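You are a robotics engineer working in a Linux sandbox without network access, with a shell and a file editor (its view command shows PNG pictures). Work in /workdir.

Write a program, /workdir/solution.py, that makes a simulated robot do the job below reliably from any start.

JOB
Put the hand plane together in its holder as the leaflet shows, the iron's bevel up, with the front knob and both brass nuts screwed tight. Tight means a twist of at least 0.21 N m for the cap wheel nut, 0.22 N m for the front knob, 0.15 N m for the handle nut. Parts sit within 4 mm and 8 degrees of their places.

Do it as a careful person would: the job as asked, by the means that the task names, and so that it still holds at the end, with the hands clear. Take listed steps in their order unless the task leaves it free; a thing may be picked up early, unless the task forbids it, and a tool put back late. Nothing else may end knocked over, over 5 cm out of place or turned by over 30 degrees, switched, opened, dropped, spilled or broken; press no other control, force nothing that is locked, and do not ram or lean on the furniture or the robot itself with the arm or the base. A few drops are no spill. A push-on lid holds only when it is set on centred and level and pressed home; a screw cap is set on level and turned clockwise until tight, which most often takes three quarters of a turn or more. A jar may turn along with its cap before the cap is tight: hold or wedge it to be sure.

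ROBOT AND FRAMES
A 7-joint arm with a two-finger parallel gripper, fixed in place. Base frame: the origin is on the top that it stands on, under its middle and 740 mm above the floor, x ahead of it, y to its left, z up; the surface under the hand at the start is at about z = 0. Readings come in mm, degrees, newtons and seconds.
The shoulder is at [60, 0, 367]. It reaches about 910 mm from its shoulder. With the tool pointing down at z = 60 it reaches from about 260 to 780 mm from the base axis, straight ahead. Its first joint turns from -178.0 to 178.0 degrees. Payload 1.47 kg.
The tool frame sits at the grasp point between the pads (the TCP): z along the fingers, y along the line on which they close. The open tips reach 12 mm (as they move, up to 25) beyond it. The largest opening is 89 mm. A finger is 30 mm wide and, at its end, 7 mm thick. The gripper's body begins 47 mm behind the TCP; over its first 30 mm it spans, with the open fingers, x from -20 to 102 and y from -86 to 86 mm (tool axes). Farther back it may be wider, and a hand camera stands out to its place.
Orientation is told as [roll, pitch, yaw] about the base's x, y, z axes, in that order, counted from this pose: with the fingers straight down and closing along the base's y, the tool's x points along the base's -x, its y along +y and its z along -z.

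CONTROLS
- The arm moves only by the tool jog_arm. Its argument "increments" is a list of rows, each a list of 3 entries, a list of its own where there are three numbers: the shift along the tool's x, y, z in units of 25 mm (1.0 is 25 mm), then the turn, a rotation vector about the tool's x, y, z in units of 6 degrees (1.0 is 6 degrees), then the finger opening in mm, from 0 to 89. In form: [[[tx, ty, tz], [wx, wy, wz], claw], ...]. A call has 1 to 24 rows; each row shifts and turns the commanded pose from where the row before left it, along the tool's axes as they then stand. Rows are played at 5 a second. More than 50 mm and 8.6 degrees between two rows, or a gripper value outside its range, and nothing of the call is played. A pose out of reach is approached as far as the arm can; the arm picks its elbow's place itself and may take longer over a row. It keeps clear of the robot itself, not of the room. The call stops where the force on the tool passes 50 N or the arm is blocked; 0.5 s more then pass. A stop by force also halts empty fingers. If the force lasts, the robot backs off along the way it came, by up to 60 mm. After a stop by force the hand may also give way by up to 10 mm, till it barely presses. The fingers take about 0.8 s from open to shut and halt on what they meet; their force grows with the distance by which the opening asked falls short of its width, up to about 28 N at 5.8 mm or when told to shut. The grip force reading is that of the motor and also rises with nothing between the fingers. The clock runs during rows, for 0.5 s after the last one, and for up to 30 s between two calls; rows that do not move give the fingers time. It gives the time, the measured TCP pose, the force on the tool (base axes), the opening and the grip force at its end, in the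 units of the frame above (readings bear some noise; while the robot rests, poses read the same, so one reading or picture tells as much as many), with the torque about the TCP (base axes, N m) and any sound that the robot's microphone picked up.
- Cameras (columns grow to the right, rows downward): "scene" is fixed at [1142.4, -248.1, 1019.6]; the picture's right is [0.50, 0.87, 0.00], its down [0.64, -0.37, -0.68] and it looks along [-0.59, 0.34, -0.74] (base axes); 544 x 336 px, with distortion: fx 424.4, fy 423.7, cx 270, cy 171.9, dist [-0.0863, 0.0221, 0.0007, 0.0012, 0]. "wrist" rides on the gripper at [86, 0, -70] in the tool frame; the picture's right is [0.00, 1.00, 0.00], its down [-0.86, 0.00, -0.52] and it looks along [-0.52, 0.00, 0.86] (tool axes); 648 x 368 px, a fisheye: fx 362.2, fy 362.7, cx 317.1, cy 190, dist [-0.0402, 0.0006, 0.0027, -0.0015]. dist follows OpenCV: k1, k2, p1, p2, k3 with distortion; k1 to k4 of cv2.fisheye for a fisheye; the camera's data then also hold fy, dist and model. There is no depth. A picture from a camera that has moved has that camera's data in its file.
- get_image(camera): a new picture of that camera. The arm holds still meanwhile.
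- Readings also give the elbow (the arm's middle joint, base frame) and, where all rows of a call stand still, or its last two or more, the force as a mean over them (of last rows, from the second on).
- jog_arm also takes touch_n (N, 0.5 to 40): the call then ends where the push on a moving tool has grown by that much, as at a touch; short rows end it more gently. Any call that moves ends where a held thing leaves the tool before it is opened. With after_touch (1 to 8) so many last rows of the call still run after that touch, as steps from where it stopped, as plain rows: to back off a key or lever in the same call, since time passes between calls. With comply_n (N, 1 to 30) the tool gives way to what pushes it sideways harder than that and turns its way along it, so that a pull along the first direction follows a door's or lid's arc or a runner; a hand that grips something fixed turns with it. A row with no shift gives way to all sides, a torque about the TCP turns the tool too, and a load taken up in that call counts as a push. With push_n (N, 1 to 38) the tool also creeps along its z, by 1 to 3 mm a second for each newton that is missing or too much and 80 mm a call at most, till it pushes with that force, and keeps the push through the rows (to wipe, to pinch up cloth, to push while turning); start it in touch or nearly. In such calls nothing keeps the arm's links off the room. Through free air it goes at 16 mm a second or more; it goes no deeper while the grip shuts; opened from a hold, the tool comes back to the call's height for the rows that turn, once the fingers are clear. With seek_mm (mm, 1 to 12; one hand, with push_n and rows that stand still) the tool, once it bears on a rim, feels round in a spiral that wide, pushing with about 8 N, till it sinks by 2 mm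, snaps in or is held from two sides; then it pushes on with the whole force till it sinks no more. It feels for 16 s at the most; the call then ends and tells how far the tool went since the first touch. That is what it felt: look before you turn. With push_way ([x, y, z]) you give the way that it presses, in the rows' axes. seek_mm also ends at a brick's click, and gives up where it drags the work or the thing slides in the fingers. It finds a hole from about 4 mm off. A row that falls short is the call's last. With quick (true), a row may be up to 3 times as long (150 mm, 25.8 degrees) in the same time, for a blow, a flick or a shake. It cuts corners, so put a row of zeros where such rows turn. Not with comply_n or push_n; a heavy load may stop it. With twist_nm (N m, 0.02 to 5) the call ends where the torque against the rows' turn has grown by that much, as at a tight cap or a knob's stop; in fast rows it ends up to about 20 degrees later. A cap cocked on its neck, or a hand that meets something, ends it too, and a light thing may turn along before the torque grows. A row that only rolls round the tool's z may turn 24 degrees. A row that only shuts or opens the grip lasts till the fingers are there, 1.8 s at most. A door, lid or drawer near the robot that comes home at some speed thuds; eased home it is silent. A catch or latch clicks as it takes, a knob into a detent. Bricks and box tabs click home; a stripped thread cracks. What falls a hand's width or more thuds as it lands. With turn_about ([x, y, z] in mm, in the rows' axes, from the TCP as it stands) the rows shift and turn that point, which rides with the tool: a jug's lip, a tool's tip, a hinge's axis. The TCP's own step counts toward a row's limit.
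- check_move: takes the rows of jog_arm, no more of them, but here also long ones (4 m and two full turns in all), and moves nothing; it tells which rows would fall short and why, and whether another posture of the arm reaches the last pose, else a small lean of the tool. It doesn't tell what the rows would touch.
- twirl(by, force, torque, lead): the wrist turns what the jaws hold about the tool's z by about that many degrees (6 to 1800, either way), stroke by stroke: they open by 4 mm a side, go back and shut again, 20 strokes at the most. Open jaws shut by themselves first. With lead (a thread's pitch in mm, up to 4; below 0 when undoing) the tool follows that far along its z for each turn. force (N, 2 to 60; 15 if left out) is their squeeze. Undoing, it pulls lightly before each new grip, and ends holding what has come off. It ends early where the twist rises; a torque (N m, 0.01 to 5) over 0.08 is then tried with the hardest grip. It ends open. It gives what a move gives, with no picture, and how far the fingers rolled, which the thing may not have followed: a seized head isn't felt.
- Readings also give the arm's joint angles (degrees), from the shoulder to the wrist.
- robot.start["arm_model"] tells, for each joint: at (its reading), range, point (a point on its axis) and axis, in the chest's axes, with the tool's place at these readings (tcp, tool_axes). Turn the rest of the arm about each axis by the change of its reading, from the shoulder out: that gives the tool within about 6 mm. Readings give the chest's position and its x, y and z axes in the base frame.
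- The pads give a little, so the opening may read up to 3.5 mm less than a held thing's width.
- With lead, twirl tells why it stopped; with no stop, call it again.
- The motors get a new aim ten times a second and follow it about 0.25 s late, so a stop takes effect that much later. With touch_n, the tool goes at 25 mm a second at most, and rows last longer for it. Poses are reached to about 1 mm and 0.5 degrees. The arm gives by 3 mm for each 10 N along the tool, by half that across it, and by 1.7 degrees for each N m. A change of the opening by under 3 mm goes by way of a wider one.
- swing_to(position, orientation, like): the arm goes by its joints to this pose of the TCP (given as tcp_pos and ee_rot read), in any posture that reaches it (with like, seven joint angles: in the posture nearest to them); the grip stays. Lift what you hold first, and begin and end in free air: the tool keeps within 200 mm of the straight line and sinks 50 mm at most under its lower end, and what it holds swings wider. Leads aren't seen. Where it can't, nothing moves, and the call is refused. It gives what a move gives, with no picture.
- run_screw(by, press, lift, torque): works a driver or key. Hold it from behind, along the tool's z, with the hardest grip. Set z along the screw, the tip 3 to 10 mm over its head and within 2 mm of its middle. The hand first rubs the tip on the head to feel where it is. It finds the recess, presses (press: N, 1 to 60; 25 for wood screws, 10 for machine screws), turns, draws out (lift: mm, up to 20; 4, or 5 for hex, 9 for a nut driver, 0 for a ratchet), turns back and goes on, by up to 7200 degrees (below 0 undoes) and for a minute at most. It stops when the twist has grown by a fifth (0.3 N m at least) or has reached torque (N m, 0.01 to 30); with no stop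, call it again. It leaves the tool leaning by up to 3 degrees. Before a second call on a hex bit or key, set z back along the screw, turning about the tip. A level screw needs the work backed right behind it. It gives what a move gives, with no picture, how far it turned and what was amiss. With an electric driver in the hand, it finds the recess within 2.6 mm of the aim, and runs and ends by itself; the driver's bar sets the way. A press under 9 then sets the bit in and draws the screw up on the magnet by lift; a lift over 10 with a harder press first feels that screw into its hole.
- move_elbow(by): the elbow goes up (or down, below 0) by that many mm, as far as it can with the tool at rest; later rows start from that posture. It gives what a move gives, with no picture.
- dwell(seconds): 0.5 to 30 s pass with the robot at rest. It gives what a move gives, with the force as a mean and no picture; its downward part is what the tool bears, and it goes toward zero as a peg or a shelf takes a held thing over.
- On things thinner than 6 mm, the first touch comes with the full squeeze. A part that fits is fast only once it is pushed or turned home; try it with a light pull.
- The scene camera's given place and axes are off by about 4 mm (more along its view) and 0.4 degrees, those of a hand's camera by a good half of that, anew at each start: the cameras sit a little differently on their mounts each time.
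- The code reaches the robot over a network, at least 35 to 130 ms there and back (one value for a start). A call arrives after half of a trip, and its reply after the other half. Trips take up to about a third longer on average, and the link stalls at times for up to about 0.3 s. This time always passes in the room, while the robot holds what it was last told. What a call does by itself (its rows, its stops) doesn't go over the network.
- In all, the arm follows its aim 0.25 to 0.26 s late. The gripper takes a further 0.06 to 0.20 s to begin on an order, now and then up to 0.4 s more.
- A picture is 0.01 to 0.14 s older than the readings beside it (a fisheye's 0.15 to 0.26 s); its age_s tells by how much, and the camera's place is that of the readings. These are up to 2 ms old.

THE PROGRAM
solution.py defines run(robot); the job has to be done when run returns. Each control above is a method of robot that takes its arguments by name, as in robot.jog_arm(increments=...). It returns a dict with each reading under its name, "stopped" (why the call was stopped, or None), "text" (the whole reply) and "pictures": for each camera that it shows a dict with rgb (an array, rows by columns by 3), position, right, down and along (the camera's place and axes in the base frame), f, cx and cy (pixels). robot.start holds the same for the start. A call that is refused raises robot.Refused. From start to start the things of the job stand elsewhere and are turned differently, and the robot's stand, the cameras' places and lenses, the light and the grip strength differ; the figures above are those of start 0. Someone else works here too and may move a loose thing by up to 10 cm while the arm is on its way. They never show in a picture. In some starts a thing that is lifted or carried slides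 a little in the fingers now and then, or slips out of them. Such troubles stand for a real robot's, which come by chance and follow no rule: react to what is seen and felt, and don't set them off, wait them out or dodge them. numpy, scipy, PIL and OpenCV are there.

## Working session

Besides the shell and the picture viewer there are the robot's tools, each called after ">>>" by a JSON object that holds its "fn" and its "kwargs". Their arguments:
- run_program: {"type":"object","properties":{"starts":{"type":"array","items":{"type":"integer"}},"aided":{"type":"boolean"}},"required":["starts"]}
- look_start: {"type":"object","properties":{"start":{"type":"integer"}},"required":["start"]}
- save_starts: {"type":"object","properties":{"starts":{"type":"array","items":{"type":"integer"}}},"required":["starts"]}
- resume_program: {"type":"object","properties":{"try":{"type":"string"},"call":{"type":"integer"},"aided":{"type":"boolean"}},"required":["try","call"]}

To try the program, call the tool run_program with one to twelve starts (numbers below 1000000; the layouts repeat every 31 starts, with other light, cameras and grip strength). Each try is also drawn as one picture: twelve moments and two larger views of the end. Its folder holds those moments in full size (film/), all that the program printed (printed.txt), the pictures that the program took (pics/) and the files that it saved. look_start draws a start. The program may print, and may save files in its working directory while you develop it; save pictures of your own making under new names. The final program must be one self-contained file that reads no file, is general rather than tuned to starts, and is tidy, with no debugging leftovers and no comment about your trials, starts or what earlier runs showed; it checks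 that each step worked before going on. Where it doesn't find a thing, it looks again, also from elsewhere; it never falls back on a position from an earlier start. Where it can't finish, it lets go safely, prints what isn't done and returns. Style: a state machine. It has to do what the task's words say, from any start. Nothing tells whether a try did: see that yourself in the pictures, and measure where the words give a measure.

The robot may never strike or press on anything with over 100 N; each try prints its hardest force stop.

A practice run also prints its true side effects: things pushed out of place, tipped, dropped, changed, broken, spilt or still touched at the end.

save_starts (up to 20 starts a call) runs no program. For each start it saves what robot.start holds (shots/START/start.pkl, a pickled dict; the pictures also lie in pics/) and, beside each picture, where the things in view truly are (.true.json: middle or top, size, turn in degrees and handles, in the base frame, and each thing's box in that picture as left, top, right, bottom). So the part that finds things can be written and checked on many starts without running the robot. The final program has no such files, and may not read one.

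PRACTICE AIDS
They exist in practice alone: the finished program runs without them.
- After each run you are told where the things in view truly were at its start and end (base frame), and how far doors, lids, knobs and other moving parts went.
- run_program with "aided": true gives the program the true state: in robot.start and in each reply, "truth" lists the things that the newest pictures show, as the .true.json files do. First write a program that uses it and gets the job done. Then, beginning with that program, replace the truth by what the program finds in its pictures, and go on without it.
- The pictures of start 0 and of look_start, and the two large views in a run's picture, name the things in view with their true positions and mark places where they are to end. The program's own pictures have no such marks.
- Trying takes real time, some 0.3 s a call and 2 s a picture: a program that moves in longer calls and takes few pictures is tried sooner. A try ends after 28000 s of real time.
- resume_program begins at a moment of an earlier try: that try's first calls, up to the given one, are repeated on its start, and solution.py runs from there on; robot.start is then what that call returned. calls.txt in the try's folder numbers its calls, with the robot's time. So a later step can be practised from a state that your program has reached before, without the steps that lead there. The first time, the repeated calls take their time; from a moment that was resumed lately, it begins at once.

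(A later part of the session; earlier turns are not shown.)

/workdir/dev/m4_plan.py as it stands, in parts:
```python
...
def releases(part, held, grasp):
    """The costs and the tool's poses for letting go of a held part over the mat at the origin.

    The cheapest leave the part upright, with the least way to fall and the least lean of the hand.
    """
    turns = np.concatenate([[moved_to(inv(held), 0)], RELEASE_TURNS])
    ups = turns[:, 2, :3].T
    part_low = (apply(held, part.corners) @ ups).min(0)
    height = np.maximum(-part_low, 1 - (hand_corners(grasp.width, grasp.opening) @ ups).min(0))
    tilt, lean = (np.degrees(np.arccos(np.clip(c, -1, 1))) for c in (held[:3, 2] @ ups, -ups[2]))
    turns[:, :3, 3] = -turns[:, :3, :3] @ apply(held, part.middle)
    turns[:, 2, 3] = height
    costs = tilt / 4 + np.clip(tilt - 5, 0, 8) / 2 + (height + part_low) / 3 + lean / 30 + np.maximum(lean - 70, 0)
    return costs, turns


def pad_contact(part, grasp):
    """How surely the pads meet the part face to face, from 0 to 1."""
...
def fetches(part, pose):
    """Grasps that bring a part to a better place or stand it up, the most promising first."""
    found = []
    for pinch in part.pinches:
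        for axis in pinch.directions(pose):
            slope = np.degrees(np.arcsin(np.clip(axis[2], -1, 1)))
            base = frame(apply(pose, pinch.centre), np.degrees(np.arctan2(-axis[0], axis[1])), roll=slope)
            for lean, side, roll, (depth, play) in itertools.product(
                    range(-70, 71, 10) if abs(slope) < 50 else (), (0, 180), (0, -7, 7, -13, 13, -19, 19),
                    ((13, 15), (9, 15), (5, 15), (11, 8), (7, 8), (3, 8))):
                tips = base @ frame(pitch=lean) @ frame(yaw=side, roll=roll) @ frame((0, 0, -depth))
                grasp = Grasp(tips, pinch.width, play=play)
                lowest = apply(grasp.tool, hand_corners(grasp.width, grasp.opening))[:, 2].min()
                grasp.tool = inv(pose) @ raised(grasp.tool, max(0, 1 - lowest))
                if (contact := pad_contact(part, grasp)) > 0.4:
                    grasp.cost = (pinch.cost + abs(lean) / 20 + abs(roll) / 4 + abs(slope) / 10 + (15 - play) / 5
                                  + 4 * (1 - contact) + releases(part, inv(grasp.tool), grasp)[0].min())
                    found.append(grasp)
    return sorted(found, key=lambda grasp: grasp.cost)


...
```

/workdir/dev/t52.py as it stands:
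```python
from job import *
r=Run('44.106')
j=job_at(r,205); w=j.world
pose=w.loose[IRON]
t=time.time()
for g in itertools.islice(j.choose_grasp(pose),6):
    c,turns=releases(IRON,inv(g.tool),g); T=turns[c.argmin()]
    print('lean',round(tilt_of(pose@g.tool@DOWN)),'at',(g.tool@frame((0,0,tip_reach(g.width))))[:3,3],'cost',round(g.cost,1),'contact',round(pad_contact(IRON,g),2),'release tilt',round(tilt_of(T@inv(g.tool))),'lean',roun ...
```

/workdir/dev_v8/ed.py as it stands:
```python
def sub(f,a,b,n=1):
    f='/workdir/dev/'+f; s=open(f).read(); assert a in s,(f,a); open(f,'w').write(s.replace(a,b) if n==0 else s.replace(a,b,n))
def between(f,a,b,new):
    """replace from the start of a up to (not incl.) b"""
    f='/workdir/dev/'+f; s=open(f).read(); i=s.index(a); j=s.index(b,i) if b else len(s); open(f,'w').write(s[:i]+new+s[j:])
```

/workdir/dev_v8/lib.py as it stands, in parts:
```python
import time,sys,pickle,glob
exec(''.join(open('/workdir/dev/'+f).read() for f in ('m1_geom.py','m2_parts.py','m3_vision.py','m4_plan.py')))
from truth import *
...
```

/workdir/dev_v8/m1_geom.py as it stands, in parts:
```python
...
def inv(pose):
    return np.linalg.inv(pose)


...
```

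```bash
cd /workdir/dev; python3 - <<'E'
from ed import *
sub('m4_plan.py','''if (contact := pad_contact(part, grasp)) > 0.4:
                    grasp.cost = (pinch.cost + abs(lean) / 20 + abs(roll) / 4 + abs(slope) / 10 + (15 - play) / 5
                                  + 4 * (1 - contact) + releases(part, inv(grasp.tool), grasp)[0].min())
''','''if (contact := pad_contact(part, grasp)) > 0.33:
                    grasp.cost = (pinch.cost + abs(lean) / 20 + abs(roll) / 4 + abs(slope) / 10 + (15 - play) / 5
                                  + np.interp(contact, (0.33, 0.5, 1), (7, 2, 0))
                                  + releases(part, inv(grasp.tool), grasp)[0].min())
''')
sub('m4_plan.py','''    costs = tilt / 4 + np.clip(tilt - 5, 0, 8) / 2 + (height + part_low) / 3 + lean / 30 + np.maximum(lean - 70, 0)
''','''    costs = (np.interp(tilt, (0, 5, 13, 72, 88, 180), (0, 1.3, 7.3, 22, 33, 56))
             + (height + part_low) / 3 + lean / 30 + np.maximum(lean - 70, 0))
''')
E
python3 t52.py; cat t31.py | head -40
```

```text
lean 50 at [16.15  0.21 -8.28] cost 32.3 contact 0.36 release tilt 67 lean 64 0.837493896484375
lean 60 at [17.38  0.2  -9.78] cost 32.4 contact 0.35 release tilt 59 lean 62 0.869051456451416
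lean 60 at [33.92  0.23 -9.8 ] cost 32.5 contact 0.34 release tilt 54 lean 67 0.9025464057922363
lean 40 at [-18.08   0.16  -6.38] cost 33.7 contact 0.37 release tilt 70 lean 70 0.9226703643798828
lean 40 at [-18.08   0.16  -6.38] cost 34.9 contact 0.37 release tilt 72 lean 69 0.9424688816070557
lean 30 at [-17.51   0.16  -4.24] cost 38.1 contact 0.36 release tilt 80 lean 70 0.9618489742279053
from acc import *
def put_arm(j,T,width):
    q=j.world.chain.solve(T)
    j.arm.now.update({'tcp_pos':T[:3,3],'ee_rot':Rotation.from_matrix((T@DOWN)[:3,:3]).as_euler('xyz',degrees=True),'joint angles':q,'gripper_width':width})
def trial(j,pose):
    w,part,out=j.world,j.part,[]; home=dict(j.arm.now)
    for _ in range(5):
        w.loose[part]=pose
        for g in itertools.islice(j.choose_grasp(pose),8):
            if any(w.route(j.arm.tool,j.arm.joints,hover_over(pose@g.tool,h),np.vstack([hand_points(89),hand_points(g.opening)]),False) for h in (100,70)): break
        else:
            for a,b in itertools.islice(pushes(w,part,pose),12):
                if w.route(j.arm.tool,j.arm.joints,hover_over(a,50),np.vstack([hand_points(89),hand_points(0)]),False): break
            else: return out+['STUCK']
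            out.append('push'); d=(b-a)[:3,3]; pose=frame(d*(1-3/norm(d)))@pose; continue
        if g in part.grasps: return out+['fit']
        j.grasp=g; j.hold=type('H',(),dict(pose=inv(g.tool),slid=0))(); del w.loose[part]
        T=pose@g.tool
        for T2 in (raised(T,45),raised(hover_over(T,30),20),hover_over(T,45)):
            if w.chain.solve(T2) is not None: break
        put_arm(j,T2,g.width); plain=w.chain.forward(j.plain_posture())[0]
        for n,tool in enumerate(j.release_poses()):
            if w.route(j.arm.tool,j.arm.joints,raised(tool,30),j.cloud(),True): return out+['fetch %d tilt %.0f'%(n,tilt_of(tool@j.held))]
            if n==0 and w.route(j.arm.tool,j.arm.joints,plain,j.cloud(),False) is None: out.append('UNWIND'); put_arm(j,plain,g.width); j.arm.now['joint angles']=j.plain_posture()
        return out+['NOROOM']
    return out+['ENDLESS']
if __name__=='__main__':
  for seed in eval('np.r_[%s]'%sys.argv[1]):
    s,j,pose=accident(int(seed)); t=time.time(); n=near(j)
    print(seed,s,j.part.name,'tilt %.0f'%tilt_of(pose),trial(j,pose),'%.0fs'%(time.time()-t),'|',n,flush=True)
```

```bash
cd /workdir/dev; ./build.py resume=44.106:194 fast maxt=6 stop='size_up lever'
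```

```text
built 2289 lines
```

>>> {"fn": "resume_program", "kwargs": {"try": "044_start106", "call": 194, "aided": true}}

```text
start 106: the program ran to its end; ended at 533 s after 83 calls; force stops 0; side effects: none; picture: runs/045_start106/film.png
truly, at the start (base frame, mm): depth adjuster middle [242.0, 89.0, 10.0], turned 17.0 degrees; plane iron middle [180.0, -12.0, 16.0], turned -48.0 degrees; lever cap middle [342.0, 251.0, 10.0], turned -47.0 degrees; mouth lever middle [362.0, -147.0, 10.0], turned -164.0 degrees; plane handle middle [743.0, -187.0, 50.0], turned 135.0 degrees; cap wheel nut middle [343.0, 11.0, 14.0], turned -92.0 degrees; front knob middle [517.0, -227.0, 27.0], turned -121.0 degrees; handle nut middle [619.0, -249.0, 8.0], turned -85.0 degrees; plane body middle [495.0, 0.0, 67.0], turned -45.0 degrees; leaflet middle [629.0, 139.0, 133.0], turned -40.0 degrees; iron rest middle [181.0, -12.0, 7.0], turned -48.0 degrees
truly, at the end (base frame, mm): depth adjuster middle [515.0, -20.0, 22.0], turned -45.0 degrees; plane iron middle [484.0, 10.0, 26.0], turned -45.0 degrees; lever cap middle [342.0, 251.0, 10.0], turned -47.0 degrees; mouth lever middle [362.0, -147.0, 10.0], turned -164.0 degrees; plane handle middle [743.0, -187.0, 50.0], turned 135.0 degrees; cap wheel nut middle [343.0, 11.0, 14.0], turned -92.0 degrees; front knob middle [517.0, -227.0, 27.0], turned -121.0 degrees; handle nut middle [619.0, -249.0, 8.0], turned -85.0 degrees; plane body middle [495.0, 0.0, 67.0], turned -45.0 degrees; leaflet middle [629.0, 139.0, 133.0], turned -40.0 degrees; iron rest middle [181.0, -12.0, 7.0], turned -48.0 degrees
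END calls 277 t 532.4 pictures 23 cpu 13 ; FITTED 2 troubles 0
```

```bash
cd /workdir; grep -v "hypothesis\|^   stock\|truth-held" runs/045_start106/log.txt | cut -c1-200 | head -50; cd dev; ./build.py resume=44.117:49 fast maxt=6 stop='size_up plane iron'
```

```text
[194 t=0 v3] search plane iron
      truth plane iron [391.0, -309.0, 3.0] 71.0 180 [0.0, 5.0]
   examine [ 387.89 -309.91   10.  ]
   exam 0
   found 0.91 4 5 6 knocked
   bevel {-1: [np.float32(0.009891629), np.float32(0.018853545)], 1: [np.float32(0.10597557), np.float32(-0.021155477)]}
[205 t=404 v7] resume plane iron
[205 t=404 v7] approach plane iron
   grasp False w 51 lean 50.00 cost 32.45 stood False
[207 t=412 v7] pick plane iron
   located [ 391.04 -308.95] 71.19 1.00
   gripped 50.70 27.60 [0.6, -0.3, -0.6] [-0.65  0.75  0.29 -0.24 -0.1  -0.01]
      truth plane iron [390.0, -309.0, 3.0] 71.0 180 [0.0, 5.0]
   lifted 50.70 [-0.3, 0.0, -1.9]
[220 t=428 v9] put_down plane iron
   hold 0.00 0.00 match 1.00 width 50.70 gap 31.44
    #225 stopped stopped in row 5: the force on the tool changed by
   put down [-0.17 -0.85  0.21  0.11 -0.26  0.16] tilt 67.22 low 0.56
[229 t=444 v10] search plane iron
      truth plane iron [393.0, -374.0, 3.0] -129.0 0 [0.0, 5.0]
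   examine [ 390.24 -374.49   10.  ]
   exam 1
   found 0.94 11 12 13 knocked
   bevel {-1: [np.float32(0.6771282), np.float32(0.7593418)], 1: [np.float32(0.06745422), np.float32(0.06423622)]}
[240 t=471 v14] resume plane iron
[240 t=471 v14] approach plane iron
   grasp True w 51 lean 0.00 cost 0.00 stood True
[242 t=479 v14] pick plane iron
   located [ 393.46 -374.49] -128.57 0.79
   gripped 51.20 28.00 [-1.1, -0.4, 4.0] [ 0.07  0.54 -0.9   0.    0.1  -0.07]
      truth plane iron [394.0, -374.0, 3.0] -128.0 0 [0.0, 5.0]
   lifted 51.20 [-0.7, 0.3, -1.3]
[250 t=490 v16] carry plane iron
[252 t=496 v16] insert plane iron
   hold 0.00 0.00 match 0.94 width 51.20 gap 46.20
   rim 30.50 [ 0.44 -0.81 26.18] [0.7, 0.3, -2.0]
   hold -0.25 0.00 match 0.96 width 51.20 gap 25.90
   rim 7 [ 0.35 -0.5   2.83] [0.5, -0.1, -1.5]
   hold -0.25 0.00 match 0.90 width 51.20 gap 2.83
   end [ 0.98 -0.38  0.33] [-0.1, 0.1, 0.9]
   hold -0.25 0.00 match 0.90 width 51.20 gap 0.33
[265 t=511 v20] release plane iron
[267 t=515 v20] inspect plane iron
      truth plane iron [484.0, 10.0, 26.0] -45.0 12 [12.0, 39.0]
   seated [ 0.17 -0.7  -0.07  0.08  0.13  0.26] 0.77 3
[277 t=532 v23] size_up lever cap
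END calls 277 t 532.4 pictures 23 cpu 13
FITTED 2 troubles 0
built 2289 lines
```

>>> {"fn": "resume_program", "kwargs": {"try": "044_start117", "call": 49, "aided": true}}

```text
start 117: the program ran to its end; ended at 201 s after 61 calls; force stops 0; side effects: none; picture: runs/046_start117/film.png
truly, at the start (base frame, mm): depth adjuster middle [268.0, 161.0, 10.0], turned 44.0 degrees; plane iron middle [211.0, 34.0, 16.0], turned 33.0 degrees; lever cap middle [177.0, 324.0, 10.0], turned 8.0 degrees; mouth lever middle [323.0, 13.0, 10.0], turned 154.0 degrees; plane handle middle [463.0, 60.0, 50.0], turned -84.0 degrees; cap wheel nut middle [345.0, 131.0, 14.0], turned 15.0 degrees; front knob middle [586.0, 59.0, 27.0], turned 16.0 degrees; handle nut middle [616.0, 6.0, 8.0], turned -64.0 degrees; leaflet middle [500.0, 437.0, 133.0], turned -7.0 degrees; plane body middle [450.0, 250.0, 67.0], turned 0.0 degrees
truly, at the end (base frame, mm): depth adjuster middle [479.0, 250.0, 22.0], turned 0.0 degrees; plane iron middle [211.0, 34.0, 16.0], turned 33.0 degrees; lever cap middle [177.0, 324.0, 10.0], turned 8.0 degrees; mouth lever middle [323.0, 13.0, 10.0], turned 154.0 degrees; plane handle middle [463.0, 60.0, 50.0], turned -84.0 degrees; cap wheel nut middle [345.0, 131.0, 14.0], turned 15.0 degrees; front knob middle [586.0, 59.0, 27.0], turned 16.0 degrees; handle nut middle [616.0, 6.0, 8.0], turned -64.0 degrees; plane body middle [450.0, 250.0, 67.0], turned 0.0 degrees; leaflet middle [500.0, 437.0, 133.0], turned -7.0 degrees; iron rest middle [212.0, 35.0, 7.0], turned 33.0 degrees
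END calls 110 t 201.2 pictures 16 cpu 11 ; FITTED 1 troubles 0
```

```bash
cd /workdir/dev; ./build.py fast maxt=10
```

```text
built 2289 lines
```

>>> {"fn": "run_program", "kwargs": {"starts": [118,119,120,121,122,123,124,125,126,127,128,129], "aided": true}}

```text
start 118: the program ran to its end; ended at 671 s after 411 calls; force stops 0; side effects: none; picture: runs/047_start118/film.png
truly, at the start (base frame, mm): depth adjuster middle [292.0, 98.0, 10.0], turned -76.0 degrees; plane iron middle [186.0, 153.0, 16.0], turned -2.0 degrees; lever cap middle [255.0, 292.0, 10.0], turned -9.0 degrees; mouth lever middle [486.0, 146.0, 10.0], turned -154.0 degrees; plane handle middle [541.0, 62.0, 50.0], turned -64.0 degrees; cap wheel nut middle [451.0, 90.0, 14.0], turned -97.0 degrees; front knob middle [617.0, 69.0, 27.0], turned -55.0 degrees; handle nut middle [775.0, 197.0, 8.0], turned 64.0 degrees; leaflet middle [475.0, 459.0, 133.0], turned 0.0 degrees; iron rest middle [187.0, 153.0, 7.0], turned -2.0 degrees; plane body middle [500.0, 250.0, 67.0], turned 0.0 degrees
truly, at the end (base frame, mm): depth adjuster middle [528.0, 250.0, 22.0], turned 0.0 degrees; plane iron middle [486.0, 251.0, 26.0], turned 0.0 degrees; lever cap middle [480.0, 249.0, 38.0], turned 0.0 degrees; mouth lever middle [383.0, 250.0, 28.0], turned 0.0 degrees; plane handle middle [607.0, 249.0, 68.0], turned 0.0 degrees; cap wheel nut middle [468.0, 250.0, 59.0], turned -137.0 degrees; front knob middle [395.0, 250.0, 53.0], turned 146.0 degrees; handle nut middle [606.0, 250.0, 131.0], turned 84.0 degrees; plane body middle [500.0, 250.0, 67.0], turned 0.0 degrees; leaflet middle [475.0, 459.0, 133.0], turned 0.0 degrees; iron rest middle [187.0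, 153.0, 7.0], turned -2.0 degrees
END calls 411 t 670.6 pictures 102 cpu 37 ; FITTED 8 troubles 0

start 119: the program ran to its end; ended at 737 s after 414 calls; force stops 0; side effects: none; picture: runs/047_start119/film.png
truly, at the start (base frame, mm): depth adjuster middle [194.0, 132.0, 10.0], turned 136.0 degrees; plane iron middle [205.0, -46.0, 16.0], turned -71.0 degrees; lever cap middle [250.0, 53.0, 10.0], turned -9.0 degrees; mouth lever middle [336.0, -68.0, 10.0], turned 159.0 degrees; plane handle middle [451.0, -349.0, 50.0], turned 8.0 degrees; cap wheel nut middle [337.0, -233.0, 14.0], turned -19.0 degrees; front knob middle [466.0, -222.0, 27.0], turned -24.0 degrees; handle nut middle [658.0, -231.0, 8.0], turned -99.0 degrees; plane body middle [495.0, -71.0, 67.0], turned -45.0 degrees; leaflet middle [638.0, 101.0, 133.0], turned -45.0 degrees; iron rest middle [206.0, -47.0, 7.0], turned -71.0 degrees
truly, at the end (base frame, mm): depth adjuster middle [515.0, -91.0, 22.0], turned -45.0 degrees; plane iron middle [484.0, -61.0, 26.0], turned -45.0 degrees; lever cap middle [481.0, -56.0, 38.0], turned -45.0 degrees; mouth lever middle [411.0, 12.0, 28.0], turned -45.0 degrees; plane handle middle [570.0, -146.0, 68.0], turned -45.0 degrees; cap wheel nut middle [472.0, -48.0, 59.0], turned -165.0 degrees; front knob middle [421.0, 4.0, 53.0], turned -169.0 degrees; handle nut middle [570.0, -146.0, 131.0], turned 176.0 degrees; plane body middle [495.0, -71.0, 67.0], turned -45.0 degrees; leaflet middle [638.0, 101.0, 133.0], turned -45.0 degrees; iron rest middle [206.0, -47.0, 7.0], turned -71.0 degrees
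TROUBLE pick depth adjuster it does not lie where it was seen ; END calls 414 t 737.0 pictures 107 cpu 51 ; FITTED 8 troubles 1

start 120: the program ran to its end; ended at 736 s after 465 calls; force stops 0; side effects: none; picture: runs/047_start120/film.png
truly, at the start (base frame, mm): depth adjuster middle [140.0, 456.0, 10.0], turned -94.0 degrees; plane iron middle [177.0, 218.0, 16.0], turned 7.0 degrees; lever cap middle [294.0, 373.0, 10.0], turned 18.0 degrees; mouth lever middle [380.0, 145.0, 10.0], turned -141.0 degrees; plane handle middle [752.0, 469.0, 50.0], turned -33.0 degrees; cap wheel nut middle [391.0, 217.0, 14.0], turned 171.0 degrees; front knob middle [622.0, 138.0, 27.0], turned -20.0 degrees; handle nut middle [713.0, 176.0, 8.0], turned 44.0 degrees; iron rest middle [178.0, 218.0, 7.0], turned 7.0 degrees; plane body middle [500.0, 350.0, 67.0], turned 0.0 degrees; leaflet middle [459.0, 535.0, 133.0], turned 4.0 degrees
truly, at the end (base frame, mm): depth adjuster middle [529.0, 349.0, 22.0], turned 0.0 degrees; plane iron middle [486.0, 350.0, 25.0], turned 0.0 degrees; lever cap middle [480.0, 349.0, 37.0], turned 0.0 degrees; mouth lever middle [383.0, 350.0, 28.0], turned 0.0 degrees; plane handle middle [606.0, 350.0, 68.0], turned 0.0 degrees; cap wheel nut middle [468.0, 350.0, 59.0], turned 40.0 degrees; front knob middle [395.0, 350.0, 53.0], turned -149.0 degrees; handle nut middle [606.0, 349.0, 131.0], turned -27.0 degrees; plane body middle [500.0, 350.0, 67.0], turned 0.0 degrees; leaflet middle [459.0, 535.0, 133.0], turned 4.0 degrees; iron rest middle [178.0, 218.0, 7.0], turned 7.0 degrees
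TROUBLE pick mouth lever it does not lie where it was seen ; END calls 465 t 736.1 pictures 114 cpu 47 ; FITTED 8 troubles 1

start 121: the program ran to its end; ended at 655 s after 436 calls; force stops 0; side effects: none; picture: runs/047_start121/film.png
truly, at the start (base frame, mm): depth adjuster middle [287.0, 272.0, 10.0], turned -177.0 degrees; plane iron middle [248.0, 168.0, 16.0], turned 17.0 degrees; lever cap middle [201.0, 352.0, 10.0], turned 21.0 degrees; mouth lever middle [470.0, 103.0, 10.0], turned 11.0 degrees; plane handle middle [811.0, 286.0, 50.0], turned -124.0 degrees; cap wheel nut middle [479.0, 222.0, 14.0], turned 26.0 degrees; front knob middle [532.0, 290.0, 27.0], turned -131.0 degrees; handle nut middle [678.0, 140.0, 8.0], turned -34.0 degrees; iron rest middle [249.0, 168.0, 7.0], turned 17.0 degrees
truly, at the end (base frame, mm): depth adjuster middle [528.0, 400.0, 22.0], turned 0.0 degrees; plane iron middle [485.0, 400.0, 25.0], turned 0.0 degrees; lever cap middle [479.0, 399.0, 37.0], turned -1.0 degrees; mouth lever middle [382.0, 399.0, 28.0], turned 0.0 degrees; plane handle middle [606.0, 400.0, 68.0], turned 0.0 degrees; cap wheel nut middle [467.0, 400.0, 59.0], turned -43.0 degrees; front knob middle [394.0, 400.0, 53.0], turned 67.0 degrees; handle nut middle [605.0, 400.0, 131.0], turned -103.0 degrees; plane body middle [499.0, 400.0, 67.0], turned 0.0 degrees; leaflet middle [389.0, 599.0, 133.0], turned -4.0 degrees; iron rest middle [249.0, 169.0, 7.0], turned 17.0 degrees
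END calls 436 t 654.9 pictures 107 cpu 37 ; FITTED 8 troubles 0

start 122: the program ran to its end; ended at 794 s after 478 calls; force stops 0; side effects: none; picture: runs/047_start122/film.png
truly, at the start (base frame, mm): depth adjuster middle [344.0, -215.0, 10.0], turned -21.0 degrees; plane iron middle [190.0, -60.0, 16.0], turned -47.0 degrees; lever cap middle [265.0, 84.0, 10.0], turned -19.0 degrees; mouth lever middle [472.0, -216.0, 10.0], turned -21.0 degrees; plane handle middle [677.0, -289.0, 50.0], turned -111.0 degrees; cap wheel nut middle [379.0, -106.0, 14.0], turned -125.0 degrees; front knob middle [535.0, -270.0, 27.0], turned -60.0 degrees; handle nut middle [516.0, -442.0, 8.0], turned 104.0 degrees; plane body middle [530.0, -106.0, 67.0], turned -45.0 degrees; leaflet middle [693.0, -19.0, 133.0], turned -45.0 degrees; iron rest middle [191.0, -61.0, 7.0], turned -47.0 degrees
truly, at the end (base frame, mm): depth adjuster middle [550.0, -127.0, 22.0], turned -45.0 degrees; plane iron middle [520.0, -96.0, 26.0], turned -44.0 degrees; lever cap middle [515.0, -92.0, 37.0], turned -45.0 degrees; mouth lever middle [448.0, -24.0, 28.0], turned -46.0 degrees; plane handle middle [606.0, -181.0, 68.0], turned -45.0 degrees; cap wheel nut middle [507.0, -84.0, 59.0], turned 91.0 degrees; front knob middle [456.0, -32.0, 53.0], turned 66.0 degrees; handle nut middle [605.0, -181.0, 131.0], turned 50.0 degrees; plane body middle [530.0, -106.0, 67.0], turned -45.0 degrees; leaflet middle [693.0, -19.0, 133.0], turned -45.0 degrees; iron rest middle [191.0, -61.0, 7.0], turned -47.0 degrees
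TROUBLE pick front knob it does not lie where it was seen ; END calls 478 t 793.9 pictures 122 cpu 50 ; FITTED 8 troubles 1

start 123: the program ran to its end; ended at 805 s after 498 calls; force stops 0; side effects: none; picture: runs/047_start123/film.png
truly, at the start (base frame, mm): depth adjuster middle [417.0, 147.0, 10.0], turned 11.0 degrees; plane iron middle [112.0, 274.0, 16.0], turned 11.0 degrees; lever cap middle [231.0, 337.0, 10.0], turned -4.0 degrees; mouth lever middle [512.0, 117.0, 10.0], turned 25.0 degrees; plane handle middle [538.0, 230.0, 50.0], turned -167.0 degrees; cap wheel nut middle [286.0, 212.0, 14.0], turned 34.0 degrees; front knob middle [596.0, 130.0, 27.0], turned -28.0 degrees; handle nut middle [661.0, 314.0, 8.0], turned -115.0 degrees
truly, at the end (base frame, mm): depth adjuster middle [479.0, 350.0, 22.0], turned 0.0 degrees; plane iron middle [435.0, 350.0, 26.0], turned -1.0 degrees; lever cap middle [429.0, 350.0, 37.0], turned 0.0 degrees; mouth lever middle [333.0, 350.0, 28.0], turned 1.0 degrees; plane handle middle [557.0, 350.0, 68.0], turned 0.0 degrees; cap wheel nut middle [418.0, 350.0, 59.0], turned -36.0 degrees; front knob middle [345.0, 350.0, 53.0], turned 171.0 degrees; handle nut middle [556.0, 350.0, 131.0], turned 59.0 degrees; plane body middle [450.0, 350.0, 67.0], turned 0.0 degrees; leaflet middle [453.0, 531.0, 133.0], turned 3.0 degrees; iron rest middle [113.0, 274.0, 7.0], turned 11.0 degrees
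TROUBLE carry mouth lever the arm was stopped on its way (stopped in r ; TROUBLE carry handle nut the arm was stopped on its way (stopped in ro ; TROUBLE carry handle nut the arm was stopped on its way (stopped in ro ; END calls 498 t 804.9 pictures 125 cpu 51 ; FITTED 8 troubles 3

start 124: the program ran to its end; ended at 602 s after 397 calls; force stops 0; side effects: none; picture: runs/047_start124/film.png
truly, at the start (base frame, mm): depth adjuster middle [305.0, 146.0, 10.0], turned 123.0 degrees; plane iron middle [171.0, 269.0, 16.0], turned 17.0 degrees; lever cap middle [225.0, 397.0, 10.0], turned 16.0 degrees; mouth lever middle [678.0, 380.0, 10.0], turned -108.0 degrees; plane handle middle [574.0, 255.0, 50.0], turned 17.0 degrees; cap wheel nut middle [456.0, 242.0, 14.0], turned -107.0 degrees; front knob middle [669.0, 253.0, 27.0], turned -23.0 degrees; handle nut middle [720.0, 257.0, 8.0], turned 0.0 degrees
truly, at the end (base frame, mm): depth adjuster middle [479.0, 349.0, 22.0], turned 0.0 degrees; plane iron middle [435.0, 349.0, 26.0], turned 0.0 degrees; lever cap middle [429.0, 349.0, 37.0], turned 0.0 degrees; mouth lever middle [334.0, 350.0, 28.0], turned 0.0 degrees; plane handle middle [555.0, 350.0, 68.0], turned 0.0 degrees; cap wheel nut middle [418.0, 349.0, 59.0], turned 93.0 degrees; front knob middle [345.0, 349.0, 53.0], turned 178.0 degrees; handle nut middle [556.0, 349.0, 131.0], turned -70.0 degrees; plane body middle [450.0, 349.0, 67.0], turned 0.0 degrees; leaflet middle [347.0, 551.0, 133.0], turned -1.0 degrees; iron rest middle [172.0, 269.0, 7.0], turned 17.0 degrees
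END calls 397 t 602.4 pictures 104 cpu 38 ; FITTED 8 troubles 0

start 125: the program ran to its end; ended at 1036 s after 651 calls; force stops 0; side effects: none; picture: runs/047_start125/film.png
truly, at the start (base frame, mm): depth adjuster middle [216.0, 277.0, 10.0], turned 90.0 degrees; plane iron middle [300.0, 212.0, 16.0], turned 13.0 degrees; lever cap middle [297.0, 351.0, 10.0], turned -11.0 degrees; mouth lever middle [505.0, 204.0, 10.0], turned -93.0 degrees; plane handle middle [743.0, 132.0, 50.0], turned 60.0 degrees; cap wheel nut middle [450.0, 197.0, 14.0], turned 30.0 degrees; front knob middle [603.0, 209.0, 27.0], turned 140.0 degrees; handle nut middle [671.0, 85.0, 8.0], turned 133.0 degrees; plane body middle [500.0, 350.0, 67.0], turned 0.0 degrees; iron rest middle [301.0, 213.0, 7.0], turned 13.0 degrees; leaflet middle [479.0, 549.0, 133.0], turned 0.0 degrees
truly, at the end (base frame, mm): depth adjuster middle [528.0, 349.0, 22.0], turned 0.0 degrees; plane iron middle [485.0, 349.0, 25.0], turned 0.0 degrees; lever cap middle [479.0, 350.0, 37.0], turned 0.0 degrees; mouth lever middle [383.0, 350.0, 28.0], turned 0.0 degrees; plane handle middle [606.0, 350.0, 68.0], turned 0.0 degrees; cap wheel nut middle [468.0, 350.0, 59.0], turned -40.0 degrees; front knob middle [395.0, 350.0, 53.0], turned 9.0 degrees; handle nut middle [606.0, 350.0, 131.0], turned -3.0 degrees; plane body middle [500.0, 350.0, 67.0], turned 0.0 degrees; iron rest middle [301.0, 213.0, 7.0], turned 13.0 degrees; leaflet middle [479.0, 549.0, 133.0], turned 0.0 degrees
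OUBLE carry mouth lever the arm was stopped on its way (stopped in r ; TROUBLE carry mouth lever the arm was stopped on its way (stopped in r ; TROUBLE carry handle nut the arm was stopped on its way (stopped in ro ; TROUBLE carry handle nut the arm was stopped on its way (stopped in ro ; TROUBLE insert handle nut it is upside down ; END calls 651 t 1036.4 pictures 161 cpu 83 ; FITTED 8 troubles 5

start 126: the program ran to its end; ended at 606 s after 381 calls; force stops 0; side effects: none; picture: runs/047_start126/film.png
truly, at the start (base frame, mm): depth adjuster middle [387.0, 263.0, 10.0], turned -154.0 degrees; plane iron middle [214.0, 189.0, 16.0], turned -19.0 degrees; lever cap middle [94.0, 346.0, 10.0], turned -14.0 degrees; mouth lever middle [446.0, 69.0, 10.0], turned -120.0 degrees; plane handle middle [644.0, 134.0, 50.0], turned -71.0 degrees; cap wheel nut middle [349.0, 176.0, 14.0], turned 85.0 degrees; front knob middle [462.0, 136.0, 27.0], turned -85.0 degrees; handle nut middle [634.0, 349.0, 8.0], turned 156.0 degrees; plane body middle [400.0, 350.0, 67.0], turned 0.0 degrees; iron rest middle [215.0, 189.0, 7.0], turned -19.0 degrees
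truly, at the end (base frame, mm): depth adjuster middle [429.0, 350.0, 22.0], turned 0.0 degrees; plane iron middle [385.0, 351.0, 26.0], turned 0.0 degrees; lever cap middle [379.0, 350.0, 37.0], turned 0.0 degrees; mouth lever middle [283.0, 349.0, 28.0], turned 0.0 degrees; plane handle middle [507.0, 350.0, 68.0], turned 0.0 degrees; cap wheel nut middle [368.0, 350.0, 59.0], turned 14.0 degrees; front knob middle [295.0, 350.0, 53.0], turned 116.0 degrees; handle nut middle [506.0, 350.0, 131.0], turned 86.0 degrees; plane body middle [400.0, 350.0, 67.0], turned 0.0 degrees; iron rest middle [215.0, 189.0, 7.0], turned -19.0 degrees; leaflet middle [350.0, 524.0, 133.0], turned 3.0 degrees
END calls 381 t 606.1 pictures 99 cpu 37 ; FITTED 8 troubles 0

start 127: the program ran to its end; ended at 649 s after 400 calls; force stops 0; side effects: none; picture: runs/047_start127/film.png
truly, at the start (base frame, mm): depth adjuster middle [598.0, -32.0, 10.0], turned -118.0 degrees; plane iron middle [820.0, -86.0, 16.0], turned 172.0 degrees; lever cap middle [721.0, -233.0, 10.0], turned 156.0 degrees; mouth lever middle [625.0, 98.0, 10.0], turned 20.0 degrees; plane handle middle [203.0, -344.0, 50.0], turned 3.0 degrees; cap wheel nut middle [535.0, -41.0, 14.0], turned -178.0 degrees; front knob middle [436.0, 30.0, 27.0], turned 149.0 degrees; handle nut middle [271.0, -127.0, 8.0], turned -176.0 degrees; plane body middle [500.0, -200.0, 67.0], turned -180.0 degrees
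truly, at the end (base frame, mm): depth adjuster middle [471.0, -199.0, 22.0], turned 180.0 degrees; plane iron middle [514.0, -199.0, 25.0], turned 180.0 degrees; lever cap middle [520.0, -199.0, 38.0], turned -180.0 degrees; mouth lever middle [617.0, -199.0, 28.0], turned -180.0 degrees; plane handle middle [393.0, -199.0, 68.0], turned 180.0 degrees; cap wheel nut middle [531.0, -199.0, 59.0], turned 142.0 degrees; front knob middle [604.0, -199.0, 53.0], turned 19.0 degrees; handle nut middle [393.0, -199.0, 131.0], turned -6.0 degrees; plane body middle [499.0, -199.0, 67.0], turned 180.0 degrees; leaflet middle [487.0, -396.0, 133.0], turned -176.0 degrees; iron rest middle [819.0, -86.0, 7.0], turned 172.0 degrees
END calls 400 t 648.4 pictures 108 cpu 43 ; FITTED 8 troubles 0

start 128: the program ran to its end; ended at 1087 s after 642 calls; force stops 0; side effects: none; picture: runs/047_start128/film.png
truly, at the start (base frame, mm): depth adjuster middle [379.0, 215.0, 10.0], turned 168.0 degrees; plane iron middle [171.0, 206.0, 16.0], turned -35.0 degrees; lever cap middle [165.0, 523.0, 10.0], turned -28.0 degrees; mouth lever middle [266.0, 298.0, 10.0], turned 74.0 degrees; plane handle middle [699.0, 371.0, 50.0], turned -32.0 degrees; cap wheel nut middle [512.0, 280.0, 14.0], turned 5.0 degrees; front knob middle [516.0, 204.0, 27.0], turned 105.0 degrees; handle nut middle [703.0, 313.0, 8.0], turned 95.0 degrees; plane body middle [450.0, 400.0, 67.0], turned 0.0 degrees; leaflet middle [467.0, 580.0, 133.0], turned -1.0 degrees; iron rest middle [172.0, 205.0, 7.0], turned -35.0 degrees
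truly, at the end (base frame, mm): depth adjuster middle [479.0, 400.0, 22.0], turned 0.0 degrees; plane iron middle [435.0, 400.0, 25.0], turned 0.0 degrees; lever cap middle [430.0, 400.0, 38.0], turned 0.0 degrees; mouth lever middle [334.0, 400.0, 28.0], turned 0.0 degrees; plane handle middle [555.0, 400.0, 68.0], turned 0.0 degrees; cap wheel nut middle [418.0, 400.0, 59.0], turned -60.0 degrees; front knob middle [345.0, 400.0, 53.0], turned -88.0 degrees; handle nut middle [556.0, 400.0, 131.0], turned 84.0 degrees; plane body middle [450.0, 400.0, 67.0], turned 0.0 degrees; leaflet middle [467.0, 580.0, 133.0], turned -1.0 degrees; iron rest middle [172.0, 205.0, 7.0], turned -35.0 degrees
TROUBLE pick lever cap the hand was stopped in lifting (stopped in row ; TROUBLE pick cap wheel nut the hand was stopped in lifting (stopped in ; TROUBLE pick front knob it does not lie where it was seen ; TROUBLE carry plane handle the arm was stopped on its way (stopped in  ; END calls 642 t 1086.6 pictures 159 cpu 89 ; FITTED 8 troubles 4

start 129: the program ran to its end; ended at 1099 s after 612 calls; force stops 0; side effects: none; picture: runs/047_start129/film.png
truly, at the start (base frame, mm): depth adjuster middle [184.0, 408.0, 10.0], turned -63.0 degrees; plane iron middle [212.0, 182.0, 16.0], turned 38.0 degrees; lever cap middle [164.0, 293.0, 10.0], turned -8.0 degrees; mouth lever middle [327.0, -33.0, 10.0], turned -94.0 degrees; plane handle middle [678.0, 273.0, 50.0], turned 49.0 degrees; cap wheel nut middle [528.0, 172.0, 14.0], turned 21.0 degrees; front knob middle [539.0, 100.0, 27.0], turned 144.0 degrees; handle nut middle [751.0, 220.0, 8.0], turned 154.0 degrees; plane body middle [450.0, 300.0, 67.0], turned 0.0 degrees; leaflet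 middle [480.0, 494.0, 133.0], turned -6.0 degrees; iron rest middle [213.0, 183.0, 7.0], turned 38.0 degrees
truly, at the end (base frame, mm): depth adjuster middle [478.0, 300.0, 22.0], turned 0.0 degrees; plane iron middle [435.0, 299.0, 25.0], turned 0.0 degrees; lever cap middle [429.0, 299.0, 37.0], turned 0.0 degrees; mouth lever middle [333.0, 300.0, 28.0], turned 0.0 degrees; plane handle middle [555.0, 301.0, 68.0], turned 0.0 degrees; cap wheel nut middle [418.0, 300.0, 59.0], turned -49.0 degrees; front knob middle [345.0, 299.0, 53.0], turned 14.0 degrees; handle nut middle [556.0, 300.0, 131.0], turned 144.0 degrees; plane body middle [450.0, 300.0, 67.0], turned 0.0 degrees; iron rest middle [213.0, 183.0, 7.0], turned 38.0 degrees; leaflet middle [480.0, 494.0, 133.0], turned -6.0 degrees
TROUBLE carry depth adjuster the arm was stopped on its way (stopped i ; TROUBLE put_down depth adjuster the arm was stopped on its way (stoppe ; TROUBLE carry plane iron the arm was stopped on its way (stopped in ro ; TROUBLE carry mouth lever the arm was stopped on its way (stopped in r ; END calls 612 t 1098.4 pictures 149 cpu 102 ; FITTED 8 troubles 4
```

```bash
cd /workdir; for s in 119 120 122 128; do echo == $s; grep -v "hypothesis\|^   stock\|truth-held" runs/047_start$s/log.txt | cut -c1-150 | grep -B8 -A5 "TROUBLE pick.*does not lie" | grep "truth\|located\|TROUBLE"; done
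```

```text
== 119
   located [194.8  131.88] 136.29 0.80
      truth depth adjuster [233.0, 203.0, 10.0] 111.0 0 [0.0, 21.0]
   located [194.54 131.8 ] 135.90 0.00
   TROUBLE pick depth adjuster it does not lie where it was seen
== 120
      truth mouth lever [380.0, 145.0, 10.0] -141.0 0 [0.0, 20.0]
   located [379.17 145.05] -140.48 0.99
      truth mouth lever [348.0, 203.0, 10.0] -137.0 0 [0.0, 20.0]
   located [379.01 145.76] -140.65 0.00
   TROUBLE pick mouth lever it does not lie where it was seen
== 122
      truth front knob [535.0, -270.0, 27.0] -60.0 0 [0.0, 53.0]
   located [ 534.86 -270.42] 0.00 0.93
      truth front knob [447.0, -235.0, 17.0] -98.0 80 [-13.0, 48.0]
   located [ 534.39 -269.96] 0.00 0.00
   TROUBLE pick front knob it does not lie where it was seen
== 128
      truth front knob [516.0, 204.0, 27.0] 105.0 0 [0.0, 53.0]
   located [516.14 203.87] 0.00 0.95
      truth front knob [449.0, 186.0, 27.0] 101.0 0 [0.0, 53.0]
   located [516.11 204.1 ] 0.00 0.00
   TROUBLE pick front knob it does not lie where it was seen
```

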